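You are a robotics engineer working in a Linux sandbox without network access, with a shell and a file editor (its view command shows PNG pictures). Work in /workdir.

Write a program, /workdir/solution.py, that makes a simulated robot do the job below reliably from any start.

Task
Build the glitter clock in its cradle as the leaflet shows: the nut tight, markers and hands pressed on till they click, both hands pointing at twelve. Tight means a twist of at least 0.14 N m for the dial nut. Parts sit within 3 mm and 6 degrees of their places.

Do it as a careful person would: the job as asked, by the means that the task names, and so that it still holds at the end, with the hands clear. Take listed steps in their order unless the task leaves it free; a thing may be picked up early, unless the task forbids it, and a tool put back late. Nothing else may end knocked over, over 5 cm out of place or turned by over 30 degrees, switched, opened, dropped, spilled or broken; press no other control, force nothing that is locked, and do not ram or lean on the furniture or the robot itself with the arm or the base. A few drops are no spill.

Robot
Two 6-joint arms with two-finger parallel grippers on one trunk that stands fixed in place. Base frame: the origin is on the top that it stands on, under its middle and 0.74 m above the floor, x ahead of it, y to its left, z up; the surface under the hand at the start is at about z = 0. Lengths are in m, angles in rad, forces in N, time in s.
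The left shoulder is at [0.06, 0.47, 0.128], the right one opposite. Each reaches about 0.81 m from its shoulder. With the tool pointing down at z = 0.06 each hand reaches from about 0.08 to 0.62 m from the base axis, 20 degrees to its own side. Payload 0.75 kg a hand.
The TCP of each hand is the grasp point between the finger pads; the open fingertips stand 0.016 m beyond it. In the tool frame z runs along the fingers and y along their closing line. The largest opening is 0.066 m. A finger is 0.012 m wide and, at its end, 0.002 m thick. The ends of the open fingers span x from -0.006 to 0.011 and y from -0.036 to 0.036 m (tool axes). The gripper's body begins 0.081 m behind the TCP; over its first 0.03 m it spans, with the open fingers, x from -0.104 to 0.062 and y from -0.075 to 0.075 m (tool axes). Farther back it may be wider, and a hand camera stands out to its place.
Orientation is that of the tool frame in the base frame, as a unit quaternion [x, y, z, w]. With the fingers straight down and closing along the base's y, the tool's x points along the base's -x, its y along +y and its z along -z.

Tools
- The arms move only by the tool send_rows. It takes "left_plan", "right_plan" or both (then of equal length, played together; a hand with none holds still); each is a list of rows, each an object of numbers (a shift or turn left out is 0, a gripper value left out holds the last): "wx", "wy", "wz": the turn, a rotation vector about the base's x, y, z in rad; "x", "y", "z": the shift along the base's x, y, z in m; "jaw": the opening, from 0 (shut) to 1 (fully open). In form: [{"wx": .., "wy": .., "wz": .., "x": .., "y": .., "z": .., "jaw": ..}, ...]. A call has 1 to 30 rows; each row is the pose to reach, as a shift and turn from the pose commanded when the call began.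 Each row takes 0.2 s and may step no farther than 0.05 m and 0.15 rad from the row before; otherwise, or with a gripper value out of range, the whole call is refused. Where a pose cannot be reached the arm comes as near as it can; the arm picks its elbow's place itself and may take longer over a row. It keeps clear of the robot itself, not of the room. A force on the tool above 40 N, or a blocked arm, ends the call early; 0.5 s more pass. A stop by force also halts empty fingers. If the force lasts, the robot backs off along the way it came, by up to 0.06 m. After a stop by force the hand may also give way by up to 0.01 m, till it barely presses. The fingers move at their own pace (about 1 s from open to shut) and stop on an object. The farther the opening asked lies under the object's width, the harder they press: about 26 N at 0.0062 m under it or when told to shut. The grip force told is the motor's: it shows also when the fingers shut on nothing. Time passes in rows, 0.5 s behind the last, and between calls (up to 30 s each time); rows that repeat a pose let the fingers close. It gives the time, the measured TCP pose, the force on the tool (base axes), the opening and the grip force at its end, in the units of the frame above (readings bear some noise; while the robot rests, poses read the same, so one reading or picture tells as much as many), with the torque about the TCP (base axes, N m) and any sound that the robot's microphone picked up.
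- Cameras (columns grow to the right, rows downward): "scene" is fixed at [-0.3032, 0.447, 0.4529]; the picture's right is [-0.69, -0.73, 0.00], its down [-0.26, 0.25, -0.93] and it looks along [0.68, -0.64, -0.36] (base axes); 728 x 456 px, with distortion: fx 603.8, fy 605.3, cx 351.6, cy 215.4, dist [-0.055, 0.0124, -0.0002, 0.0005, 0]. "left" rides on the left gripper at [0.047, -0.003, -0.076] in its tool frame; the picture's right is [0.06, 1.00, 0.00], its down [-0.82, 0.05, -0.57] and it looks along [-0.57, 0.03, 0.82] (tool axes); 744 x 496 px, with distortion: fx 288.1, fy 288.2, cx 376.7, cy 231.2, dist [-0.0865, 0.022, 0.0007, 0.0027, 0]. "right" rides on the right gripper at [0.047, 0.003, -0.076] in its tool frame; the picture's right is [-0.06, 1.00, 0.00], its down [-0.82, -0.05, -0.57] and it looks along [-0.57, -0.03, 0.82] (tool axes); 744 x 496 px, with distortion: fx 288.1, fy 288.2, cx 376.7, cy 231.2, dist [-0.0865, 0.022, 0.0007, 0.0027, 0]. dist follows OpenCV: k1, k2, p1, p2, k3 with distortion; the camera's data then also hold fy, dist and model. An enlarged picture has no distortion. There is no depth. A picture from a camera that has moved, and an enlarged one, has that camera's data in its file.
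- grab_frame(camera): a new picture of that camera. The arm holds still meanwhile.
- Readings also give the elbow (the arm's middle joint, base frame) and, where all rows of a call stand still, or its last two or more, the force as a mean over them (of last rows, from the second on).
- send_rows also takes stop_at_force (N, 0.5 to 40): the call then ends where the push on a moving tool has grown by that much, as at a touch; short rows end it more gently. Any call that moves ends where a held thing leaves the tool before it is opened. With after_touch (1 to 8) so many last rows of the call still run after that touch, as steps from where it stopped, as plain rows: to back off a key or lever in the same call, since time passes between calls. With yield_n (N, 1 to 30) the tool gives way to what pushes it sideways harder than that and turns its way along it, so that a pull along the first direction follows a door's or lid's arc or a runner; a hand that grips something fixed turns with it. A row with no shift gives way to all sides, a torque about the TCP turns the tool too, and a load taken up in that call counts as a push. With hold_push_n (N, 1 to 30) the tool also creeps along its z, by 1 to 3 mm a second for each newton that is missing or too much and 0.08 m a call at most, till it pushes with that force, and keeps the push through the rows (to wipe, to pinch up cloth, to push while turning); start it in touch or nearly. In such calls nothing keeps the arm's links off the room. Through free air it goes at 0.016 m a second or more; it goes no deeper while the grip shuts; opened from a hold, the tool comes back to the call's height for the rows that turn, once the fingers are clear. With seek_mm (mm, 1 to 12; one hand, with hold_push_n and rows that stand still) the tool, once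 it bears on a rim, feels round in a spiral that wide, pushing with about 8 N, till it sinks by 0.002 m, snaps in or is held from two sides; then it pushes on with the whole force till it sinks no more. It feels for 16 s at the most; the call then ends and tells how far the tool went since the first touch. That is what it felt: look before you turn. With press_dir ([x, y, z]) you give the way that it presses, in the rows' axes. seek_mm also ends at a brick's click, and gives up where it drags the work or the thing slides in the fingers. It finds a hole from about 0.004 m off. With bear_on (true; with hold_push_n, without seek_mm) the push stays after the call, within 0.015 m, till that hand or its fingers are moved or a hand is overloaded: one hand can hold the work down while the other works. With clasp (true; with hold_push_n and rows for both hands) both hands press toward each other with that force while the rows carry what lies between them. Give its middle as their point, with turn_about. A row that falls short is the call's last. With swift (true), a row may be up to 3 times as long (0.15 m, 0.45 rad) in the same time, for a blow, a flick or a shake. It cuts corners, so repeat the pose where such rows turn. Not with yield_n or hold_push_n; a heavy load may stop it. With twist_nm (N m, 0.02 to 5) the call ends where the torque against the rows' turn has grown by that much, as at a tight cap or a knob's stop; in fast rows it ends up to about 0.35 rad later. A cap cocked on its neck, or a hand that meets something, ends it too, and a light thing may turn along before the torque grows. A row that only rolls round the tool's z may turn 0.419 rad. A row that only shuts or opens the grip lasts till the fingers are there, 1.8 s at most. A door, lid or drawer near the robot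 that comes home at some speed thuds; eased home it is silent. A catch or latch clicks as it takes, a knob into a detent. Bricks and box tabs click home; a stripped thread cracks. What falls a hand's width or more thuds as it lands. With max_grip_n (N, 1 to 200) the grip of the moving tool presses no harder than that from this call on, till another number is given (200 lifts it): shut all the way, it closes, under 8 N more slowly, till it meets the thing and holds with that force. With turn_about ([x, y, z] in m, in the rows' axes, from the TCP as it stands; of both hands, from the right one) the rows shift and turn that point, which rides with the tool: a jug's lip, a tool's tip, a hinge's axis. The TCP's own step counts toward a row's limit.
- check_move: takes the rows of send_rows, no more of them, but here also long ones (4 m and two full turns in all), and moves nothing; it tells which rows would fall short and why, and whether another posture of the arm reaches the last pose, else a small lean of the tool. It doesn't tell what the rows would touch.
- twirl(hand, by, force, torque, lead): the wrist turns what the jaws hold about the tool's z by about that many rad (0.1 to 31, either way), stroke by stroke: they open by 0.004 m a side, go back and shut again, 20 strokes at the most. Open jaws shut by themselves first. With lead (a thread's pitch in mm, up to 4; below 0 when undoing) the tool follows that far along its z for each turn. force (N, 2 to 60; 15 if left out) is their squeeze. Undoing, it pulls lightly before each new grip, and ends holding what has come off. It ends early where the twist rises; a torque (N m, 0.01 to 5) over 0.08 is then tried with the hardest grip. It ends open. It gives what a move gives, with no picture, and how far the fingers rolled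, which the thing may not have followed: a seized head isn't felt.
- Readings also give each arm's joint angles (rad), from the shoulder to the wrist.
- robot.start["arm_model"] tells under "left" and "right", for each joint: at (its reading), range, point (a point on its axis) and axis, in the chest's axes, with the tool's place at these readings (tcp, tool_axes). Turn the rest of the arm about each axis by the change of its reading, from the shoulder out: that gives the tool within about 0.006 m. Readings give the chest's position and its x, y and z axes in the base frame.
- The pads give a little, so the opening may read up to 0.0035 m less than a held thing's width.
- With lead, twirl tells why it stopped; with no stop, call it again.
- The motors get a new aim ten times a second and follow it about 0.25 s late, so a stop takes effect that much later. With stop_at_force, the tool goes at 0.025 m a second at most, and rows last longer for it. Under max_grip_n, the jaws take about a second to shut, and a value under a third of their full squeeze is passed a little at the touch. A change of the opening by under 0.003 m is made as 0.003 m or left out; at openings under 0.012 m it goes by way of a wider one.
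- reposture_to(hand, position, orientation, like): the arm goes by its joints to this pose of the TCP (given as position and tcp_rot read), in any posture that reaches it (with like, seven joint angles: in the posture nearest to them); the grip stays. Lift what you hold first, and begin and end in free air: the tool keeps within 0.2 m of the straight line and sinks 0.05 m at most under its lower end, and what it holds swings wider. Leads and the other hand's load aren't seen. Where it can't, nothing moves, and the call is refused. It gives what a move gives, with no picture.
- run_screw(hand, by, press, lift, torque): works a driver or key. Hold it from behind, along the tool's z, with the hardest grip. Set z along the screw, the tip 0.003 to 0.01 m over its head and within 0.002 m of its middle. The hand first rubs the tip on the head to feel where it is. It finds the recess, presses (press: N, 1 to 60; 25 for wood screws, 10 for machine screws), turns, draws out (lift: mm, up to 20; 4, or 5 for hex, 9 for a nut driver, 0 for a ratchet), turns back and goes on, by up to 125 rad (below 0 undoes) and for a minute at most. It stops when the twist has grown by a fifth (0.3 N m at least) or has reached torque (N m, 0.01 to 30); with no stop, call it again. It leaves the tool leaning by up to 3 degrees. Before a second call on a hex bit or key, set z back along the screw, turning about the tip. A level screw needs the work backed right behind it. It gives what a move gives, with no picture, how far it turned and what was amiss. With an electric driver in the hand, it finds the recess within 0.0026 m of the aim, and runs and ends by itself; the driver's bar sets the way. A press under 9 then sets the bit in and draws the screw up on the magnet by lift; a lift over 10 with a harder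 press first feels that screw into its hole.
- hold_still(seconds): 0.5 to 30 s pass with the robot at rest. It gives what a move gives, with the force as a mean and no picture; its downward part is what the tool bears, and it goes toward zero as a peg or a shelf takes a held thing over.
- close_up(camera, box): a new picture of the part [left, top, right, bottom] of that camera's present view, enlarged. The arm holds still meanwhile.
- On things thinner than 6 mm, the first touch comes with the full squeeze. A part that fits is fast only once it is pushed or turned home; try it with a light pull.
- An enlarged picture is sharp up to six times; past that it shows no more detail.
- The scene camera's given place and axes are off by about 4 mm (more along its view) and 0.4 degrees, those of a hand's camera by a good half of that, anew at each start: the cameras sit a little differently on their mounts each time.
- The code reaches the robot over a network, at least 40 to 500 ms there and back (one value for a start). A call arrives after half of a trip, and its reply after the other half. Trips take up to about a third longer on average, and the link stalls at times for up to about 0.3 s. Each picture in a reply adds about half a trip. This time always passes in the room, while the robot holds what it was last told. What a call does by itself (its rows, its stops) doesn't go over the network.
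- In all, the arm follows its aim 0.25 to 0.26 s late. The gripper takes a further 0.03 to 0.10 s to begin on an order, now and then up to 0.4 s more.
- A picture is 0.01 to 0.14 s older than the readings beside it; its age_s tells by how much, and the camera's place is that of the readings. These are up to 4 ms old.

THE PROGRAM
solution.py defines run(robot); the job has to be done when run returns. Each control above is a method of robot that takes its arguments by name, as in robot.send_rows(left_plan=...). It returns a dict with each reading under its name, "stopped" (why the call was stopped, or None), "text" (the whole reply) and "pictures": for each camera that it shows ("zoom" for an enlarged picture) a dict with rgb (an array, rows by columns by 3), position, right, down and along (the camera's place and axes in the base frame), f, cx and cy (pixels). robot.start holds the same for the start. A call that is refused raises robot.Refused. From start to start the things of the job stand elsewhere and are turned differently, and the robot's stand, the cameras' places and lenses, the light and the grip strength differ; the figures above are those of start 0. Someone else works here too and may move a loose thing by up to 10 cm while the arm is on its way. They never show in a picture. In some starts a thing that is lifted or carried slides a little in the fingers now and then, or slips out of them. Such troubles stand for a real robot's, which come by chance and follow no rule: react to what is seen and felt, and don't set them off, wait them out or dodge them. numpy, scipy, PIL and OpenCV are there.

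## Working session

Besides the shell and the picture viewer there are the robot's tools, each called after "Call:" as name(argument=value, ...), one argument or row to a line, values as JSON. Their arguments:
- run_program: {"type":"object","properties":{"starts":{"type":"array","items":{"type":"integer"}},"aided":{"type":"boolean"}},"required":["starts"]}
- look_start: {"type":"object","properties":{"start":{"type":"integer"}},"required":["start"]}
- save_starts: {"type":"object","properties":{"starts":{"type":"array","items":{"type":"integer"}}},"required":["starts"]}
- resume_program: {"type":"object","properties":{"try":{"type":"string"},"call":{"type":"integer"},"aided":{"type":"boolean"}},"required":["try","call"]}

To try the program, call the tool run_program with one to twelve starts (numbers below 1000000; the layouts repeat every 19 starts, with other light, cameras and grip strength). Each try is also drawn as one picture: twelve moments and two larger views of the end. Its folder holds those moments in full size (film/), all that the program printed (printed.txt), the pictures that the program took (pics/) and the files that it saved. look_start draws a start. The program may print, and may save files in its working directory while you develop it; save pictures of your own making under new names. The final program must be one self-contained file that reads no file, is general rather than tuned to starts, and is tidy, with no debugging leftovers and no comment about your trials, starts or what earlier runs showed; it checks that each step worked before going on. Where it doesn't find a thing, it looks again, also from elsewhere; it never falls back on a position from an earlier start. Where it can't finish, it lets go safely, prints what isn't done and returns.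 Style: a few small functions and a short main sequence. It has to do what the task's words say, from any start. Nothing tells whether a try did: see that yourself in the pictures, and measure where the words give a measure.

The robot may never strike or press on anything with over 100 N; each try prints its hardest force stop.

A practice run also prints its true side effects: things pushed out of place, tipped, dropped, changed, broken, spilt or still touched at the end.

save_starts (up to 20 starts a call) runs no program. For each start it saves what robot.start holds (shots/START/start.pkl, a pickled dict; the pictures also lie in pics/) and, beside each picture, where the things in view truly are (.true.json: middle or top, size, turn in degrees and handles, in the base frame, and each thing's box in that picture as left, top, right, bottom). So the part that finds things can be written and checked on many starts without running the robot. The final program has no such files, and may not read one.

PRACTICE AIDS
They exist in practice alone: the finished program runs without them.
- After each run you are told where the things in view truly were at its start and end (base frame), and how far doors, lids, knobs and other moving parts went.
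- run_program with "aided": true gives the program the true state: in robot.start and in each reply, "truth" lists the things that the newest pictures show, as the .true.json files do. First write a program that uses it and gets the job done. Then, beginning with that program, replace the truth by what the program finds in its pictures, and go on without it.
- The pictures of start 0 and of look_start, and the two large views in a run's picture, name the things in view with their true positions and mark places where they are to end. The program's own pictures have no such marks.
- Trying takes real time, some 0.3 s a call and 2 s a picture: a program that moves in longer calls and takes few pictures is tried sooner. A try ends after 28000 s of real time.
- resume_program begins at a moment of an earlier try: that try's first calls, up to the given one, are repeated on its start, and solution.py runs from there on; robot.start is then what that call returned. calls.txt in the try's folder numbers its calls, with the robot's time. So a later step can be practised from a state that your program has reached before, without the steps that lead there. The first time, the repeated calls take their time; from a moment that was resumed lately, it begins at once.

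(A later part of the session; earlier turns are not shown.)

```bash
cd /workdir/dev/src; cat g_skills.py
```

```text
from f_parts import *  # DEV


# ---------------------------------------------------------------- taking and putting down

# How each part is held, in mm: where the fingertips go, its width there, and the opening to come with.
GRIPS = {MOVEMENT: ((0, 0, 10), 56, 66), SHAFT: ((0, 0, 24), 8, 66), DIAL: ((76.15, 0, 5), 8.5, 17.5),
         NUT: ((0, 2.8, 2), 21.8, 33), LARGE: ((0, 0, 7.5), 15.8, 27), SMALL: ((0, 0, 7.5), 12.6, 24),
         HOUR_HAND: ((0, 0, 2), 15.8, 27), MINUTE_HAND: ((0, 0, 2), 15.8, 27)}


def hover(shape):
    """How far over its grip the fingers are well clear of a part."""
    return max(np.vstack(shape.bulk)[:, 2].max() - GRIPS[shape.kind][0][2] * MM, 0.008) + 0.02


def grasps(shape, pitches):
    """Tool poses for gripping a part, in the frame of its kind, and what each one costs."""
    point, pitches = np.array(GRIPS[shape.kind][0]) * MM, np.array(pitches) * DEG
    if shape in LYING:
        leans, sunk = np.array([-40, -27, -14, 0, 10, 20, 27, 34, 40, 46]) * DEG, turns(2) @ pose((0, 0, -2 * MM))
        by_its_sides = spin(0, -leans)[:, None] @ sunk @ downward(np.pi / 2)
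        by_its_ends = spin(1, pitches[::2])[:, None] @ sunk @ downward(0)
        tools = inv(shape.laying) @ pose((0, 0, shape.radius)) @ np.vstack([by_its_sides, by_its_ends])
        costs = np.r_[np.minimum(((leans - 35 * DEG) / (20 * DEG)) ** 2, 3), 7 + pitches[::2] ** 2]
        return tools.reshape(-1, 4, 4), np.repeat(costs, 2)
    yaws = np.arange(0, 360, 90 if shape is DIAL else 180 if shape is MOVEMENT else 15) * DEG
    yaws = yaws[np.abs(np.sin(yaws)) < 0.6] if shape in HANDS else yaws
    pitched = downward(-np.pi / 2, pitches) @ pose(np.outer(pitches, (-7 * MM, 0, 0)))
    tools = spin(2, yaws)[:, None, None] @ pose(point) @ turns(1 + (shape is DIAL))[:, None] @ pitched
    costs = (pitches / (15 * DEG)) ** 2 + (shape in HANDS) * 4 * np.sin(yaws)[:, None, None] ** 2
    return tools.reshape(-1, 4, 4), np.broadcast_to(costs, tools.shape[:3]).ravel()


Plan = collections.namedtuple("Plan", "cost grasp goal")


def plan(arm, thing, goals, goal_costs=0.0, pitches=(0,), handle=None, base=None):
    """The best grasp of a thing together with the best of its goal poses for that grasp, or None.

    If the goals are on a base, the hand's camera should not face away from that.
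    """
    def awkwardness(tools):
        return sum(arm.awkwardness(raised(tools, height), GRIPS[thing.shape.kind][2] * MM, [thing])
                   for height in (0, 6 * MM, hover(thing.shape)))

    tools, costs = grasps(handle or thing.shape, pitches)
    costs, best = costs + awkwardness(thing.pose @ thing.shape.laying @ tools), Plan(np.inf, None, None)
    for index in costs.argsort()[:14]:
        if costs[index] < best.cost and len(goals):
            totals = costs[index] + goal_costs + awkwardness(goals @ tools[index])
            if base:
                behind = moved(inv(goals @ tools[index]), base.place[None])[:, 0, 0]
                totals += (np.maximum(behind, 0) / 0.04) ** 2 + 0.2 * CHANCE.random(len(goals))
            if totals.min() < best.cost:
                best = Plan(totals.min(), tools[index], goals[totals.argmin()])
    log("  plan", thing.shape.name, arm.side, np.round(best.cost, 1), np.round(costs.min(), 1))  # DEV
    return best if np.isfinite(best.cost) else None


def look_at_load(arm):
    """Measure how the load sits in the fingers; a clock hand may have rolled in them, the movement slid down."""
    load, guesses = arm.load, [arm.load.pose]
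    if load.shape in HANDS:
        guesses.extend(load.pose @ spin(2, np.array([-21, -14, -7, 7, 14, 21]) * DEG))
    if load.shape is MOVEMENT:
        guesses.extend(raised(load.pose, height * MM) for height in range(-16, 17, 4))
    picture = arm.picture(load.middle, load.shape.size.max() / 2 + 0.008, of_load=True)
    slack = (3, 1, 3, 6, 6, 6) if load.shape is DIAL else (2, 0.4, 1.2, 1.5, 4, 3)
    fits = [Fit([picture], load.shape, guess, slack, (4, 2.5, 1.5, 1, 0.7), pivot=inv(arm.hold)) for guess in guesses]
    fit = max(fits, key=lambda fit: fit.match + 0.1 * (fit is fits[0]))
    log("   hold", np.round(to_vector(inv(arm.tool) @ fit.pose @ inv(arm.hold)) * 1e3, 1), round(fit.match, 2), arm.width)  # DEV
    load.pose, arm.hold = fit.pose, inv(arm.tool) @ fit.pose


def grab(arm, thing, grasp):
    """Go over a thing, look once more where it is, and grip it."""
    shape = thing.shape
    _, width, opening = GRIPS[SHAFT if shape is MOVEMENT and grasp[2, 3] > shape.height else shape.kind]
    grasp, thing.sure = shape.laying @ grasp, False
    arm.travel(raised(thing.pose @ grasp, hover(shape)), opening * MM)
    picture = arm.picture(thing.middle, shape.size.max() / 2 + 0.012)
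    fit = Fit([picture], shape, thing.pose, (3, 3, 0.7, 1, 1, 5), (4, 2.5, 1.5, 1))
    log("   hover", np.round(difference(fit.pose, thing.pose) * 1e3, 1), round(fit.match, 2))  # DEV
    if fit.match < (0.15 if thing.askew else 0.3):
        raise Trouble(f"the {shape.name} is no longer where it was")
    thing.pose = fit.pose
    tool = thing.pose @ grasp
    for _ in range(4):
        arm.glide(raised(tool, 0.013))
        arm.settle(raised(tool, 0.013), MM)
        arm.glide(tool, step=0.005)
        log("   down", np.round(difference(arm.tool, tool) * 1e3, 1))  # DEV
        if (arm.tool - tool)[2, 3] < 5 * MM:
            arm.settle(tool, 1.4 * MM, 2)
        if norm((arm.tool - tool)[:3, 3]) < 3.8 * MM:
            break
    arm.grip(0)
    log("   gripped", arm.width, np.round(difference(arm.tool, tool) * 1e3, 1))  # DEV
    if abs(arm.width / MM - width) > 4:
        arm.grip(opening * MM)
        raise Trouble(f"the fingers did not get hold of the {shape.name}")
    centring = pose((0, (inv(grasp) - inv(arm.tool) @ thing.pose)[1, 3], 0))
    arm.hold, arm.held_width = centring @ inv(arm.tool) @ thing.pose @ shape.laying, arm.width
    arm.load, thing.shape, thing.askew = thing, shape.kind, False


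def take(arm, thing, grasp):
    grab(arm, thing, grasp)
    arm.glide(raised(arm.tool, 0.03), step=0.006)
    look_at_load(arm)


def let_go(arm):
    thing, arm.load = arm.load, None
    arm.grip(GRIPS[thing.shape][2] * MM)
    arm.glide(raised(arm.tool, hover(thing.shape)), step=0.006)


def carry(arm, goal, height):
    arm.travel(raised(goal, height) @ inv(arm.hold), step=0.025)


def set_down(arm, grasp, goal):
    """Put the load down, with the hand turned as planned even if the load has shifted in it."""
    thing, tool = arm.load, goal @ grasp
    arm.travel(raised(tool, 0.025), step=0.025)
    look_at_load(arm)
    tool[:3, 3] += (goal - tool @ arm.hold)[:3, 3]
    arm.settle(raised(tool, 0.006), 2 * MM, 3)
    if arm.lower(tool) > 7 * MM:
        raise Trouble(f"something is in the way of the {thing.shape.name}")
    let_go(arm)
    middle = thing.middle * (1, 1, 0)
    thing.pose = goal if thing.shape is DIAL else pose(middle) @ spin(2, heading(goal)) @ pose(-thing.shape.middle * (1, 1, 0))


def free_places(arm, builder, thing, shape):
    """Poses on the bare table, handy for the builder, in which the arm might put a thing down, and their costs."""
    clearance = 0.035 + max(shape.size[:2]) / 2
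    spots = GROUND[::4, ::4].reshape(-1, 3)
    spots = spots[(spots[:, 0] > 0.07) & (norm(spots - builder.shoulder, axis=1) < 0.58)]
    spots = spots[arm.scene.gap(spots[:, None] + (0, 0, clearance), [thing]) > clearance - MM / 10]
    reach, own_reach = (norm((spots - each.shoulder)[:, :2], axis=1) for each in (builder, arm))
    upright = pose(spots + (0, 0, 0.01)) @ downward(builder.bearing(spots.T))
    costs = (np.min([builder.awkwardness(upright @ turn, 0.035, [thing]) for turn in turns(4)], 0, initial=np.inf)
             + ((reach - 0.42) / 0.12) ** 2 + 30 * np.maximum(own_reach - 0.55, 0) + 4 * norm(spots - thing.place, axis=1)
             + CHANCE.random(len(spots)))
    best = [index for index in costs.argsort()[:24:2] if np.isfinite(costs[index])]
    tilts = np.array([0, 8, 15] if thing.shape in LYING and shape not in LYING else [0]) * DEG
    attitudes = (turns(18)[:, None] @ spin(0, -tilts) @ shape.laying).reshape(-1, 4, 4)
    points = moved(attitudes, np.vstack(shape.kind.solids))
    attitudes[:, :3, 3] -= np.c_[(points.max(1) + points.min(1))[:, :2] / 2, points[..., 2].min(1)]
    goals = (pose(spots[best])[:, None] @ attitudes).reshape(-1, 4, 4)
    costs = (costs[best, None] + np.resize((tilts / (10 * DEG)) ** 2, len(attitudes))).ravel()
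    if shape in LYING and best:
        tools, grasp_costs = grasps(shape, [0])
        handiest = tools[grasp_costs.argsort()[:2]]
        costs += 6 + np.min([builder.awkwardness(goals @ tool, 0.027, [thing], ample=0.015) for tool in handiest], 0, initial=8)
    return goals, costs


# ---------------------------------------------------------------- joining parts

def sight(arm, base, point, radius):
    """Settle from one picture, past the load, just where a part of the clock is."""
    fit = Fit([arm.picture(point, radius)], base.shape, base.pose, (4, 4, 1, 0.3, 0.3, 3), (6, 2.5, 1), 300)
    log("   sight", np.round(difference(fit.pose, base.pose) * 1e3, 1), round(fit.match, 2), round(fit.support))  # DEV
    if fit.match < 0.17:
        base.sure = False
        raise Trouble(f"the {base.shape.name} is no longer where it was")
    arm.scene.move(base, fit.pose)


def aim(arm, base, seat, heights):
    """Hold the load right over its seat on the base, by looking at both from ever lower heights."""
    for height in heights:
        arm.settle(raised(base.pose @ seat, height) @ inv(arm.hold), MM, 3)
        look_at_load(arm)
        sight(arm, base, (base.pose @ seat)[:3, 3], 0.1 if base.shape is CRADLE else 0.05)


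def tip_in(arm, goal):
    """Put the movement into its pocket corner first, and slide it against the walls there as it comes level."""
    aside, heights, tilts = np.array([(2, 14, 5), (2, 11, 5), (2, 8.5, 5), (2, 6.2, 5), (2, 6.2, 5), (0, 6.2, 5), (-1.5, 6.2, 5),
                                      (-1.5, 5, 4), (-1.7, 3.5, 2.7), (-2, 2, 1.3), (-2, 0.5, 0), (-2, -1, 0)]).T
    tools = goal @ from_vector(np.c_[aside * MM, aside * MM, heights * MM, tilts * DEG, -tilts * DEG, 0 * tilts]) @ inv(arm.hold)
    arm.settle(tools[0])
    arm.feel(tools[1:])
    log("   tipped", np.round(difference(arm.tool @ arm.hold, goal) * 1e3, 1), arm.force)  # DEV


THREAD = 37.5  # How far the nut turns freely before it meets the dial, in rad.


def twist(arm):
    """The torque with which the wrist turns clockwise, from its reading and from how far it trails its aim."""
    return (arm.reply[arm.side + "_torque"][2] + 11.5 * (arm.aimed - arm.joints)[5] - 0.02) / 2


def best_stroke(arm, dial, opening):
    """The grasp of the nut from which the wrist can turn farthest, and how far that is."""
    tools = turns(72) @ pose((0, TIP[0], FACE + 6 * MM)) @ downward(-np.pi / 2)
    angles = arm.joints_for(dial.pose @ tools)[:, 5]
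    clock = [thing for thing in arm.scene.things if thing.fitted]
    free = np.isfinite(arm.awkwardness(dial.pose @ tools, opening, clock, least=0.01)) & (abs(angles) < 2.3)
    spans = [np.min(angles[~free & (angles > angle)], initial=2.3) - angle - 0.1 for angle in angles] * free
    if spans.max() < 0.8:
        raise Trouble("there is no room to turn the nut")
    return tools[spans.argmax()], spans.max()


def wrench(arm):
    """Turn on in small steps till the nut is tight or the fingers slip on it; tells the greatest twist."""
    peak = 0
    for _ in range(7):
        arm.roll(0.15, 0.1)
        peak = max(peak, twist(arm))
        log("    twist", round(twist(arm), 2), arm.width)  # DEV
        if peak > 0.27 or peak > 0.17 and twist(arm) < peak - 0.06:
            break
    return peak


def tighten(arm, dial, nut):
    """Run the nut down its thread in long strokes and finish with short ones, pushing so that the cradle stays put."""
    opening, snug, peaks = GRIPS[NUT][2] * MM, False, []
    tool, span = best_stroke(arm, dial, opening)
    arm.anchor()
    arm.travel(raised(dial.pose @ tool, 0.03), opening)
    for _ in range(int(THREAD / span) + 15):
        left = 0 if snug else THREAD - nut.turned
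        sight(arm, dial, dial.middle, 0.05)
        arm.settle(raised(dial.pose @ tool, -min(nut.turned / 12, 2.5) * MM), MM if left > 0.5 else 0.6 * MM)
        start = arm.joints[5]
        arm.grip(0)
        if abs(arm.width / MM - GRIPS[NUT][1] + 1) > 2.5:
            arm.grip(opening)
            raise Trouble("the nut is not on its thread")
        arm.push(3, 6)
        if left > 0.5:
            snug = stopped = arm.roll(min(span, left), 0.15 if left < 10 else 0.38, twist_nm=0.12)
        else:
            stopped, peak = False, wrench(arm)
            snug = peak > 0.14
            peaks += [peak] * int(snug)
        if not stopped:
            arm.push(-6)
        nut.turned += arm.joints[5] - start
        log("   stroke", round(nut.turned, 1), np.round(peaks, 2).tolist(), np.round((inv(dial.pose) @ arm.tool @ pose(-TIP * (1, 0, 0)))[:3, 3] * 1e3, 1))  # DEV
        arm.grip(opening)
        if stopped:
            arm.anchor()
        arm.roll(start - arm.joints[5])
        if sum(peak > 0.22 for peak in peaks) >= 2 or len(peaks) >= 4:
            break
    arm.glide(raised(arm.tool, 0.03))
    if max(peaks, default=0) < 0.19:
        raise Trouble("the nut does not get tight")


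# Heights over the dial's underside, in mm: of the rim that a part has to get past, and of where it comes to rest.
SEATS = {NUT: (29.8, 14.5), LARGE: (10, 5), SMALL: (10, 5), HOUR_HAND: (29.8, 21), MINUTE_HAND: (35.8, 30)}


def insert(arm, dial, seat, tries):
    """Line the load up with its seat, a little aside after failed tries, and lower it.

    Tells how far it has got past the rim; sliding off sideways does not count as that.
    """
    depth = np.subtract(*SEATS[arm.load.shape]) * MM
    arm.glide(raised(dial.pose @ seat, depth + 8 * MM) @ inv(arm.hold), step=0.005)
    aim(arm, dial, seat, [depth + 8 * MM])
    aside = (tries > 1) * 0.7 * MM * np.array([np.cos(2.4 * tries), np.sin(2.4 * tries), 0])
    tool = pose(aside) @ dial.pose @ seat @ inv(arm.hold)
    arm.settle(raised(tool, depth + 2 * MM), 0.45 * MM, 8)
    arm.lower(raised(tool, max(depth - 8 * MM, 0) if arm.load.shape in HANDS else 0))
    miss = difference(arm.tool, tool)
    return depth - miss[2] - max(norm(miss[:2]) - 1.5 * MM, 0)


def press_from_above(arm, dial, seat, part, force):
    """Press on a part that stands loose in its seat, with the fingertips together or, for a hand, astride the pin."""
    sight(arm, dial, part.middle, 0.05)
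    part.pose = dial.pose @ seat
    tool = pose(part.place + (0, 0, part.shape.height), arm.tool[:3, :3])
    arm.glide(raised(tool, 0.012), opening=7 * MM if part.shape in HANDS else 0, rest=8)
    arm.settle(raised(tool, 4 * MM), 0.6 * MM, 6)
    arm.lower(tool)
    arm.press(force)
    arm.glide(raised(tool, 0.02), step=0.005)


def grip_afresh(arm, dial, seat, hand):
    """Take a hand that is still loose on its pin anew, turn it to twelve and press; it may swing as it is let go."""
    for count in range(3):
        picture, goal = arm.picture(hand.middle, hand.shape.radius), dial.pose @ seat
        fit = best_fit([picture], hand.shape, goal @ turns(45), (2, 2, 3, 3, 3, 5), (4, 2, 1))
        hand.pose = fit.pose if fit.match > 0.25 else goal
        log("  loose hand", np.round(difference(fit.pose, goal) * 1e3, 1), round(fit.match, 2))  # DEV
        move = plan(arm, hand, goal[None])
        if arm.snapped or not move or count and abs(heading(inv(goal) @ hand.pose)) < 2 * DEG:
            return
        grab(arm, hand, move.grasp)
        look_at_load(arm)
        arm.roll(heading(inv(goal) @ hand.pose), 0.03)
        arm.press(30)
        let_go(arm)


def release(arm, dial, seat):
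    """Let go of a part in its seat, and press on it from above unless it has clicked; failing that, it is loose."""
    part = arm.load
    let_go(arm)
    for force in (29, 34, 38):
        if not arm.snapped and part.shape in HANDS:
            grip_afresh(arm, dial, seat, part)
        part.pose, part.sure, part.askew = dial.pose @ seat, True, True
        if not arm.snapped:
            press_from_above(arm, dial, seat, part, force)
    if not arm.snapped:
        raise Trouble(f"the {part.shape.name} has not clicked")
    part.fitted, part.askew = True, False


def click_in(arm, dial, seat):
    """Press the load into its seat on the dial till it clicks, and let it go."""
    shape, depth, arm.snapped = arm.load.shape, np.subtract(*SEATS[arm.load.shape]) * MM, False
    carry(arm, dial.pose @ seat, depth + 25 * MM)
    aim(arm, dial, seat, [depth + 20 * MM])
    for tries in range(10):
        depth = insert(arm, dial, seat, tries)
        if depth > 0.7 * MM or tries:
            arm.press(min(27 + 2 * tries, 33))
        log("   pressed", tries, round(depth * 1e3, 1), arm.snapped)  # DEV
        if arm.snapped or depth > (1.6 + (shape in HANDS) - 0.1 * tries) * MM:
            return release(arm, dial, seat)
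    raise Trouble(f"the {shape.name} does not go in")
```

```bash
cd /workdir/dev/src; cat h_job.py; cat ../x2.py ../s.sh ../f.sh
```

```text
from g_skills import *  # DEV


# ---------------------------------------------------------------- fetching parts with both arms

PITCHES = range(-40, 41, 10)


def work_with(arm):
    """Get the other arm out of the way; the helping arm is calibrated on the tray when it is first needed."""
    park(arm.partner)
    if not arm.calibrated:
        arm.errors, tray = 0 * arm.errors, copy.copy(arm.scene.the(TRAY))
        look_round(arm)
        calibrate(arm, tray)
        offset = (arm.scene.the(TRAY).place - tray.place)[:2]
        log("  offset", offset * 1e3)  # DEV
        arm.errors[:2] += offset * (norm(offset) < 0.05)


def best_move(arm, builder, thing):
    """The best plan for putting a part where the builder can take it well; if need be, it stays on its side."""
    plans = []
    for shape in [thing.shape.kind] + [thing.shape] * (thing.shape in LYING):
        goals, costs = free_places(arm, builder, thing, shape)
        plans.append(plan(arm, thing, goals, costs + 3 * (arm is not builder), PITCHES, SHAFT if shape is MOVEMENT else None))
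    return min(filter(None, plans), key=lambda move: move.cost, default=None)


def bring_nearer(builder, thing):
    """Move a part with the arm that can do so more easily."""
    arm, move, other = builder, best_move(builder, builder, thing), best_move(builder.partner, builder, thing)
    if other and not (move and move.cost < other.cost):
        arm = builder.partner
        work_with(arm)
        (measure if thing.shape in BIG else examine)(arm, thing)
        move, thing.sure = thing.sure and thing.shape.kind in GRIPS and best_move(arm, builder, thing), False
    if move:
        take(arm, thing, move.grasp)
        return set_down(arm, move.grasp, move.goal)
    thing.setbacks += 1
    if thing.setbacks > 2:
        raise Trouble(f"the {thing.shape.name} cannot be gripped")


def fetch(arm, kind, base, seats):
    """Take a part of this kind in a grasp that suits one of its seats on the base; tells which."""
    for _ in range(8):
        work_with(arm)
        thing = locate(arm, kind) if kind in BIG else find(arm, kind)
        if thing is None:
            raise Trouble(f"no {kind.name} is to be seen")
        move = thing.shape not in LYING and not thing.askew and plan(arm, thing, base.pose @ seats, 0, (-10, 0, 10), base=base)
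        if move:
            take(arm, thing, move.grasp)
            return inv(base.pose) @ move.goal
        bring_nearer(arm, thing)
    raise Trouble(f"the {kind.name} cannot be brought within reach")


# ---------------------------------------------------------------- the steps of the leaflet

POCKET_FLOOR, DIAL_SEAT = 29.3 * MM, 12.7 * MM


def survey(arm):
    """Find the things on the table, and calibrate the arm on the dial."""
    def discover(shape, level):
        fit = spot_best(scene, pictures, shape, level)
        if fit is None:
            raise Trouble(f"the {shape.name} is not to be seen")
        log("  discovered", shape.name, to_vector(fit.pose) * 1e3, round(fit.match, 2))  # DEV
        scene.things.append(Thing(shape, levelled(fit.pose, level)))
        return scene.things[-1]

    scene, arm.errors, arm.calibrated, DIAL.pattern = arm.scene, 0 * arm.errors, False, None
    scene.things.clear()
    park(arm.partner)
    pictures = look_round(arm)
    dial = discover(DIAL, STAND.height)
    scene.chart(pictures, dial)
    learn_dial(arm, dial, calibrate(arm, dial))
    pictures = [arm.develop(picture.data) for picture in pictures]
    scene.chart(pictures, dial)
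    for shape in (CRADLE, MOVEMENT, TRAY):
        discover(shape, 0)
    for picture in pictures:
        notice(scene, picture)


def inspect(arm, thing):
    """The pose that a part which was just put down truly has."""
    pictures = []
    for yaw in CHANCE.uniform(-10, 10) + np.array([-55, 55]):
        look_at(arm, thing.middle, thing.shape.radius + 0.12, yaw * DEG, 30)
        pictures.append(arm.picture(thing.middle + (0, 0, thing.shape.height), thing.shape.radius + 0.01))
    guesses = thing.pose @ turns(45 if thing.shape in HANDS else 1)
    fit = best_fit(pictures, thing.shape, guesses, (3, 3, 3, 5, 5, 5), (6, 4, 2, 1, 0.5))
    log("  inspected", thing.shape.name, np.round(difference(fit.pose, thing.pose) * 1e3, 1), round(fit.match, 2))  # DEV
    thing.pose, thing.sure = fit.pose, fit.match > 0.25
    return fit.pose


def is_at(thing, frame, shift, turn):
    miss = difference(thing.pose, frame)
    log("  is_at", thing.shape.name, np.round(miss * 1e3, 1))  # DEV
    return thing.sure and norm(miss[:2]) < shift and abs(miss[2]) < 2.5 * MM and norm(miss[3:]) < turn


def fit_movement(arm):
    cradle, movement = locate(arm, CRADLE), arm.scene.the(MOVEMENT)
    seat = fetch(arm, MOVEMENT, cradle, pose([(0, 0, POCKET_FLOOR)]))
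    carry(arm, cradle.pose @ seat, 0.04)
    aim(arm, cradle, seat, (0.03, 0.012))
    tip_in(arm, cradle.pose @ seat)
    let_go(arm)
    inspect(arm, movement)
    if not is_at(movement, cradle.pose @ seat, 8 * MM, 4 * DEG):
        raise Trouble("the movement does not lie in its pocket")
    cradle.pose, movement.pose = levelled(movement.pose, 0), levelled(movement.pose, POCKET_FLOOR)
    cradle.fitted = movement.fitted = True


def glimpse(arm, movement):
    """Hold the dial beside the movement, to see past it where that is."""
    aside = pose(-1.45 * inv(arm.hold)[:3, 3] * (1, 1, 0))
    tools = raised(movement.pose, DIAL_SEAT + 0.05) @ turns(12) @ aside @ inv(arm.hold)
    costs = arm.awkwardness(tools, arm.width) + wrapped(np.arange(12) * np.pi / 6) ** 2
    if np.isfinite(costs.min()):
        arm.travel(tools[costs.argmin()], step=0.025)
        look_at_load(arm)
        sight(arm, movement, movement.middle, 0.05)


def fit_dial(arm):
    scene = arm.scene
    movement, dial = locate(arm, MOVEMENT), locate(arm, DIAL)
    if dial.place[2] > 0.03 and norm(dial.place - movement.place) > 0.1:
        scene.stand.pose = levelled(dial.pose, 0)
    seat = fetch(arm, DIAL, movement, pose([(0, 0, DIAL_SEAT)]))
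    glimpse(arm, movement)
    goal = movement.pose @ seat
    carry(arm, goal, 0.05)
    for _ in range(3):
        for height in (0.04, 0.033, 0.025):
            look_at_load(arm)
            arm.settle(raised(goal, height) @ inv(arm.hold), 0.6 * MM, 6)
        if arm.lower(goal @ inv(arm.hold)) < 4 * MM:
            break
    let_go(arm)
    inspect(arm, dial)
    if not is_at(dial, goal, 4 * MM, 4 * DEG):
        raise Trouble("the dial does not lie on the movement")
    dial.pose, dial.fitted = levelled(dial.pose, POCKET_FLOOR + DIAL_SEAT), True
    for thing in (movement, scene.the(CRADLE)):
        thing.pose[:2, 3] = dial.place[:2]


def start_nut(arm):
    dial, (rim, rest) = locate(arm, DIAL), SEATS[NUT]
    seat = fetch(arm, NUT, dial, pose((0, 0, rest * MM)) @ turns(24))
    nut = arm.load
    carry(arm, dial.pose @ seat, (rim - rest + 25) * MM)
    aim(arm, dial, seat, [(rim - rest + 20) * MM])
    if not any(insert(arm, dial, seat, tries) > (rim - rest - 3) * MM for tries in range(6)):
        raise Trouble("the nut does not go down the shaft")
    let_go(arm)
    nut.pose, nut.fitted = raised(dial.pose, FACE), True


def tighten_nut(arm):
    tighten(arm, locate(arm, DIAL), arm.scene.built_in(NUT))


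def fit_marker(arm, hour):
    dial, kind = locate(arm, DIAL), SMALL if hour % 3 else LARGE
    click_in(arm, dial, fetch(arm, kind, dial, pose(MM * np.r_[socket_place(hour), SEATS[kind][1]]) @ turns(24)))


def fit_hand(arm, kind):
    dial, seat = locate(arm, DIAL), pose((0, 0, SEATS[kind][1] * MM))
    if not arm.scene.built_in(kind):
        click_in(arm, dial, fetch(arm, kind, dial, seat[None]))
    hand = arm.scene.built_in(kind)
    error, hand.pose = heading(inv(dial.pose) @ inspect(arm, hand)), dial.pose @ seat
    log("  pointing", round(error / DEG, 1))  # DEV
    if not hand.sure or abs(error) > 6 * DEG:
        raise Trouble(f"the {kind.name} is not seen to point at twelve")


STEPS = [("finding the parts", survey), ("the movement", fit_movement), ("the dial", fit_dial),
         ("putting on the nut", start_nut), ("tightening the nut", tighten_nut),
         *[(f"the marker at {hour}", fit_marker, hour) for hour in (12, 3, 6, 9, 1, 2, 4, 5, 7, 8, 10, 11)],
         ("the hour hand", fit_hand, HOUR_HAND), ("the minute hand", fit_hand, MINUTE_HAND)]


# ---------------------------------------------------------------- the main sequence

def lift(arm):
    if arm.tool[2, 3] < 0.12:
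        lifted = pose(np.outer((0.04, 0.03, 0.02, 0.01, 0), (0, 0, 1))) @ arm.tool
        arm.glide(lifted[arm.gap(arm.joints_for(lifted), arm.width).argmax()], step=0.006)


def put_aside(arm, builder):
    """Put the load on a free place in whatever attitude its grasp allows; the dial goes back on its stand."""
    thing = arm.load
    look_at_load(arm)
    places = [free_places(arm, builder, thing, shape) for shape in (thing.shape, *LYING) if shape.kind is thing.shape]
    goals, costs = map(np.concatenate, zip(*places))
    if thing.shape is DIAL:
        goals, costs = raised(arm.scene.stand.pose, STAND.height) @ turns(12), 0
    costs = costs + sum(arm.awkwardness(raised(goals, height) @ inv(arm.hold), GRIPS[thing.shape][2] * MM)
                        for height in (3 * MM, 0.025))
    if not np.isfinite(costs).any():
        raise Trouble(f"there is no place to put the {thing.shape.name} down")
    set_down(arm, inv(arm.hold), goals[costs.argmin()])


def recover(builder, thorough):
    """Lift the hands, look at the table afresh, and put down what is held."""
    lift(builder)
    lift(builder.partner)
    if builder.scene.the(TRAY) is None:
        return
    builder.scene.the(DIAL).sure = False
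    arm = builder.partner if builder.partner.load else builder
    work_with(arm)
    search(arm)
    if arm.load:
        put_aside(arm, builder)
    elif thorough:
        work_with(builder.partner)
        search(builder.partner)
    work_with(builder)


def withdraw(builder):
    for arm in (builder.partner, builder):
        if arm.load:
            lift(arm)
            put_aside(arm, builder)
        park(arm)


def attempt(builder, name, step, *details):
    """Carry out a step, starting it afresh after trouble; tells whether it is done."""
    for count in range(6):
        try:
            if count:
                recover(builder, count % 3 == 2)
            log("STEP", name, count, "t", builder.robot.t, "call", builder.robot.n)  # DEV
            step(builder, *details)
            return True
        except (Trouble, ValueError, cv2.error, builder.robot.Refused) as trouble:
            print(f"Trouble with {name}: {trouble}")
            isinstance(trouble, Trouble) or log(__import__("traceback").format_exc())  # DEV
            log("TROUBLE", name, trouble)  # DEV
    return False


def run(robot):
    scene = Scene()
    builder, helper = Arm(robot, "right", scene), Arm(robot, "left", scene)
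    builder.partner, helper.partner = helper, builder
    for index, step in enumerate(STEPS):
        if not attempt(builder, *step):
            print("Not done:", ", ".join(name for name, *_ in STEPS[index:]))
            break
    attempt(builder, "clearing the hands", withdraw)
"""dev main: the job with a checkpoint after each step; resumes from the checkpoint it is started at"""
import sys; sys.path.insert(0,'/workdir/dev')
from h import *
import h_job
from h_job import *
del log
import builtins,traceback
_l=builtins.log
def quiet(*tags): builtins.log=lambda *a: None if str(a[0]).strip().startswith(tags) else _l(*a)
np.set_printoptions(linewidth=200,formatter={'float':lambda v:f'{v:5.1f}'})
def T(robot,names=('adle',' nut','dial','ment')):
    robot.grab_frame(camera='right'); log('      TRUTH',[(x['name'][-6:],x['centre'],x['yaw'],x['tilt']) for x in robot.truth if x['name'][-4:] in names])
def begin(robot):
    robot=Counted(robot)
    if robot.start['t']>1:
        name,st,r=restore(robot); R,L=st['R'],st['L']
        for a in(L,R):
            for k,v in dict(aimed=a.joints,snapped=False,shunned=[],rounds=0,held_width=0).items(): a.__dict__.setdefault(k,v)
            a.note(r)
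        for t in R.scene.things: t.__dict__.setdefault('setbacks',0); t.__dict__.setdefault('askew',False); t.__dict__.setdefault('turned',0)
        R.scene.__dict__.setdefault('stand',R.scene.fixed[-1])
    else:
        scene=Scene(); R,L=Arm(robot,'right',scene),Arm(robot,'left',scene); st=dict(R=R,L=L,done=0)
    R.partner,L.partner=L,R
    return robot,st,R,L
def go(robot,st,R,steps=None):
    for i in steps or range(st['done'],len(STEPS)):
        t0=time.process_time()
        try: ok=attempt(R,*STEPS[i])
        except Exception: log(traceback.format_exc()); raise
        log('  cpu',round(time.process_time()-t0,1))
        if not ok: log('FAILED',STEPS[i][0]); attempt(R,'clear',withdraw); return
        st['done']=i+1; checkpoint(robot,f's{i:02d}',st)
    attempt(R,'clear',withdraw); log('FINISHED',robot.t,robot.n)
#!/bin/bash
# brief log summary of runs
for d in /workdir/runs/$1*; do echo "== $d"; grep -v "^  pic " $d/log.txt | grep -E "${2:-TROUBLE|FAILED|FINISHED|Error|MOVED|REACH|\] stopped.*(force|blocked|left)|thud|crack|examined unknown|pointing}" | cut -c1-200; grep STEP $d/log.txt | tail -1; done
#!/bin/bash
# f.sh RUN from to [lines]: a stretch of a log
awk "/$2/,/$3/" /workdir/runs/$1/log.txt | cut -c1-170 | awk '/^  pic/{printf "p%s ",$2; next}{print}' | grep -v "view \|adjust" | head -${4:-30}
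```

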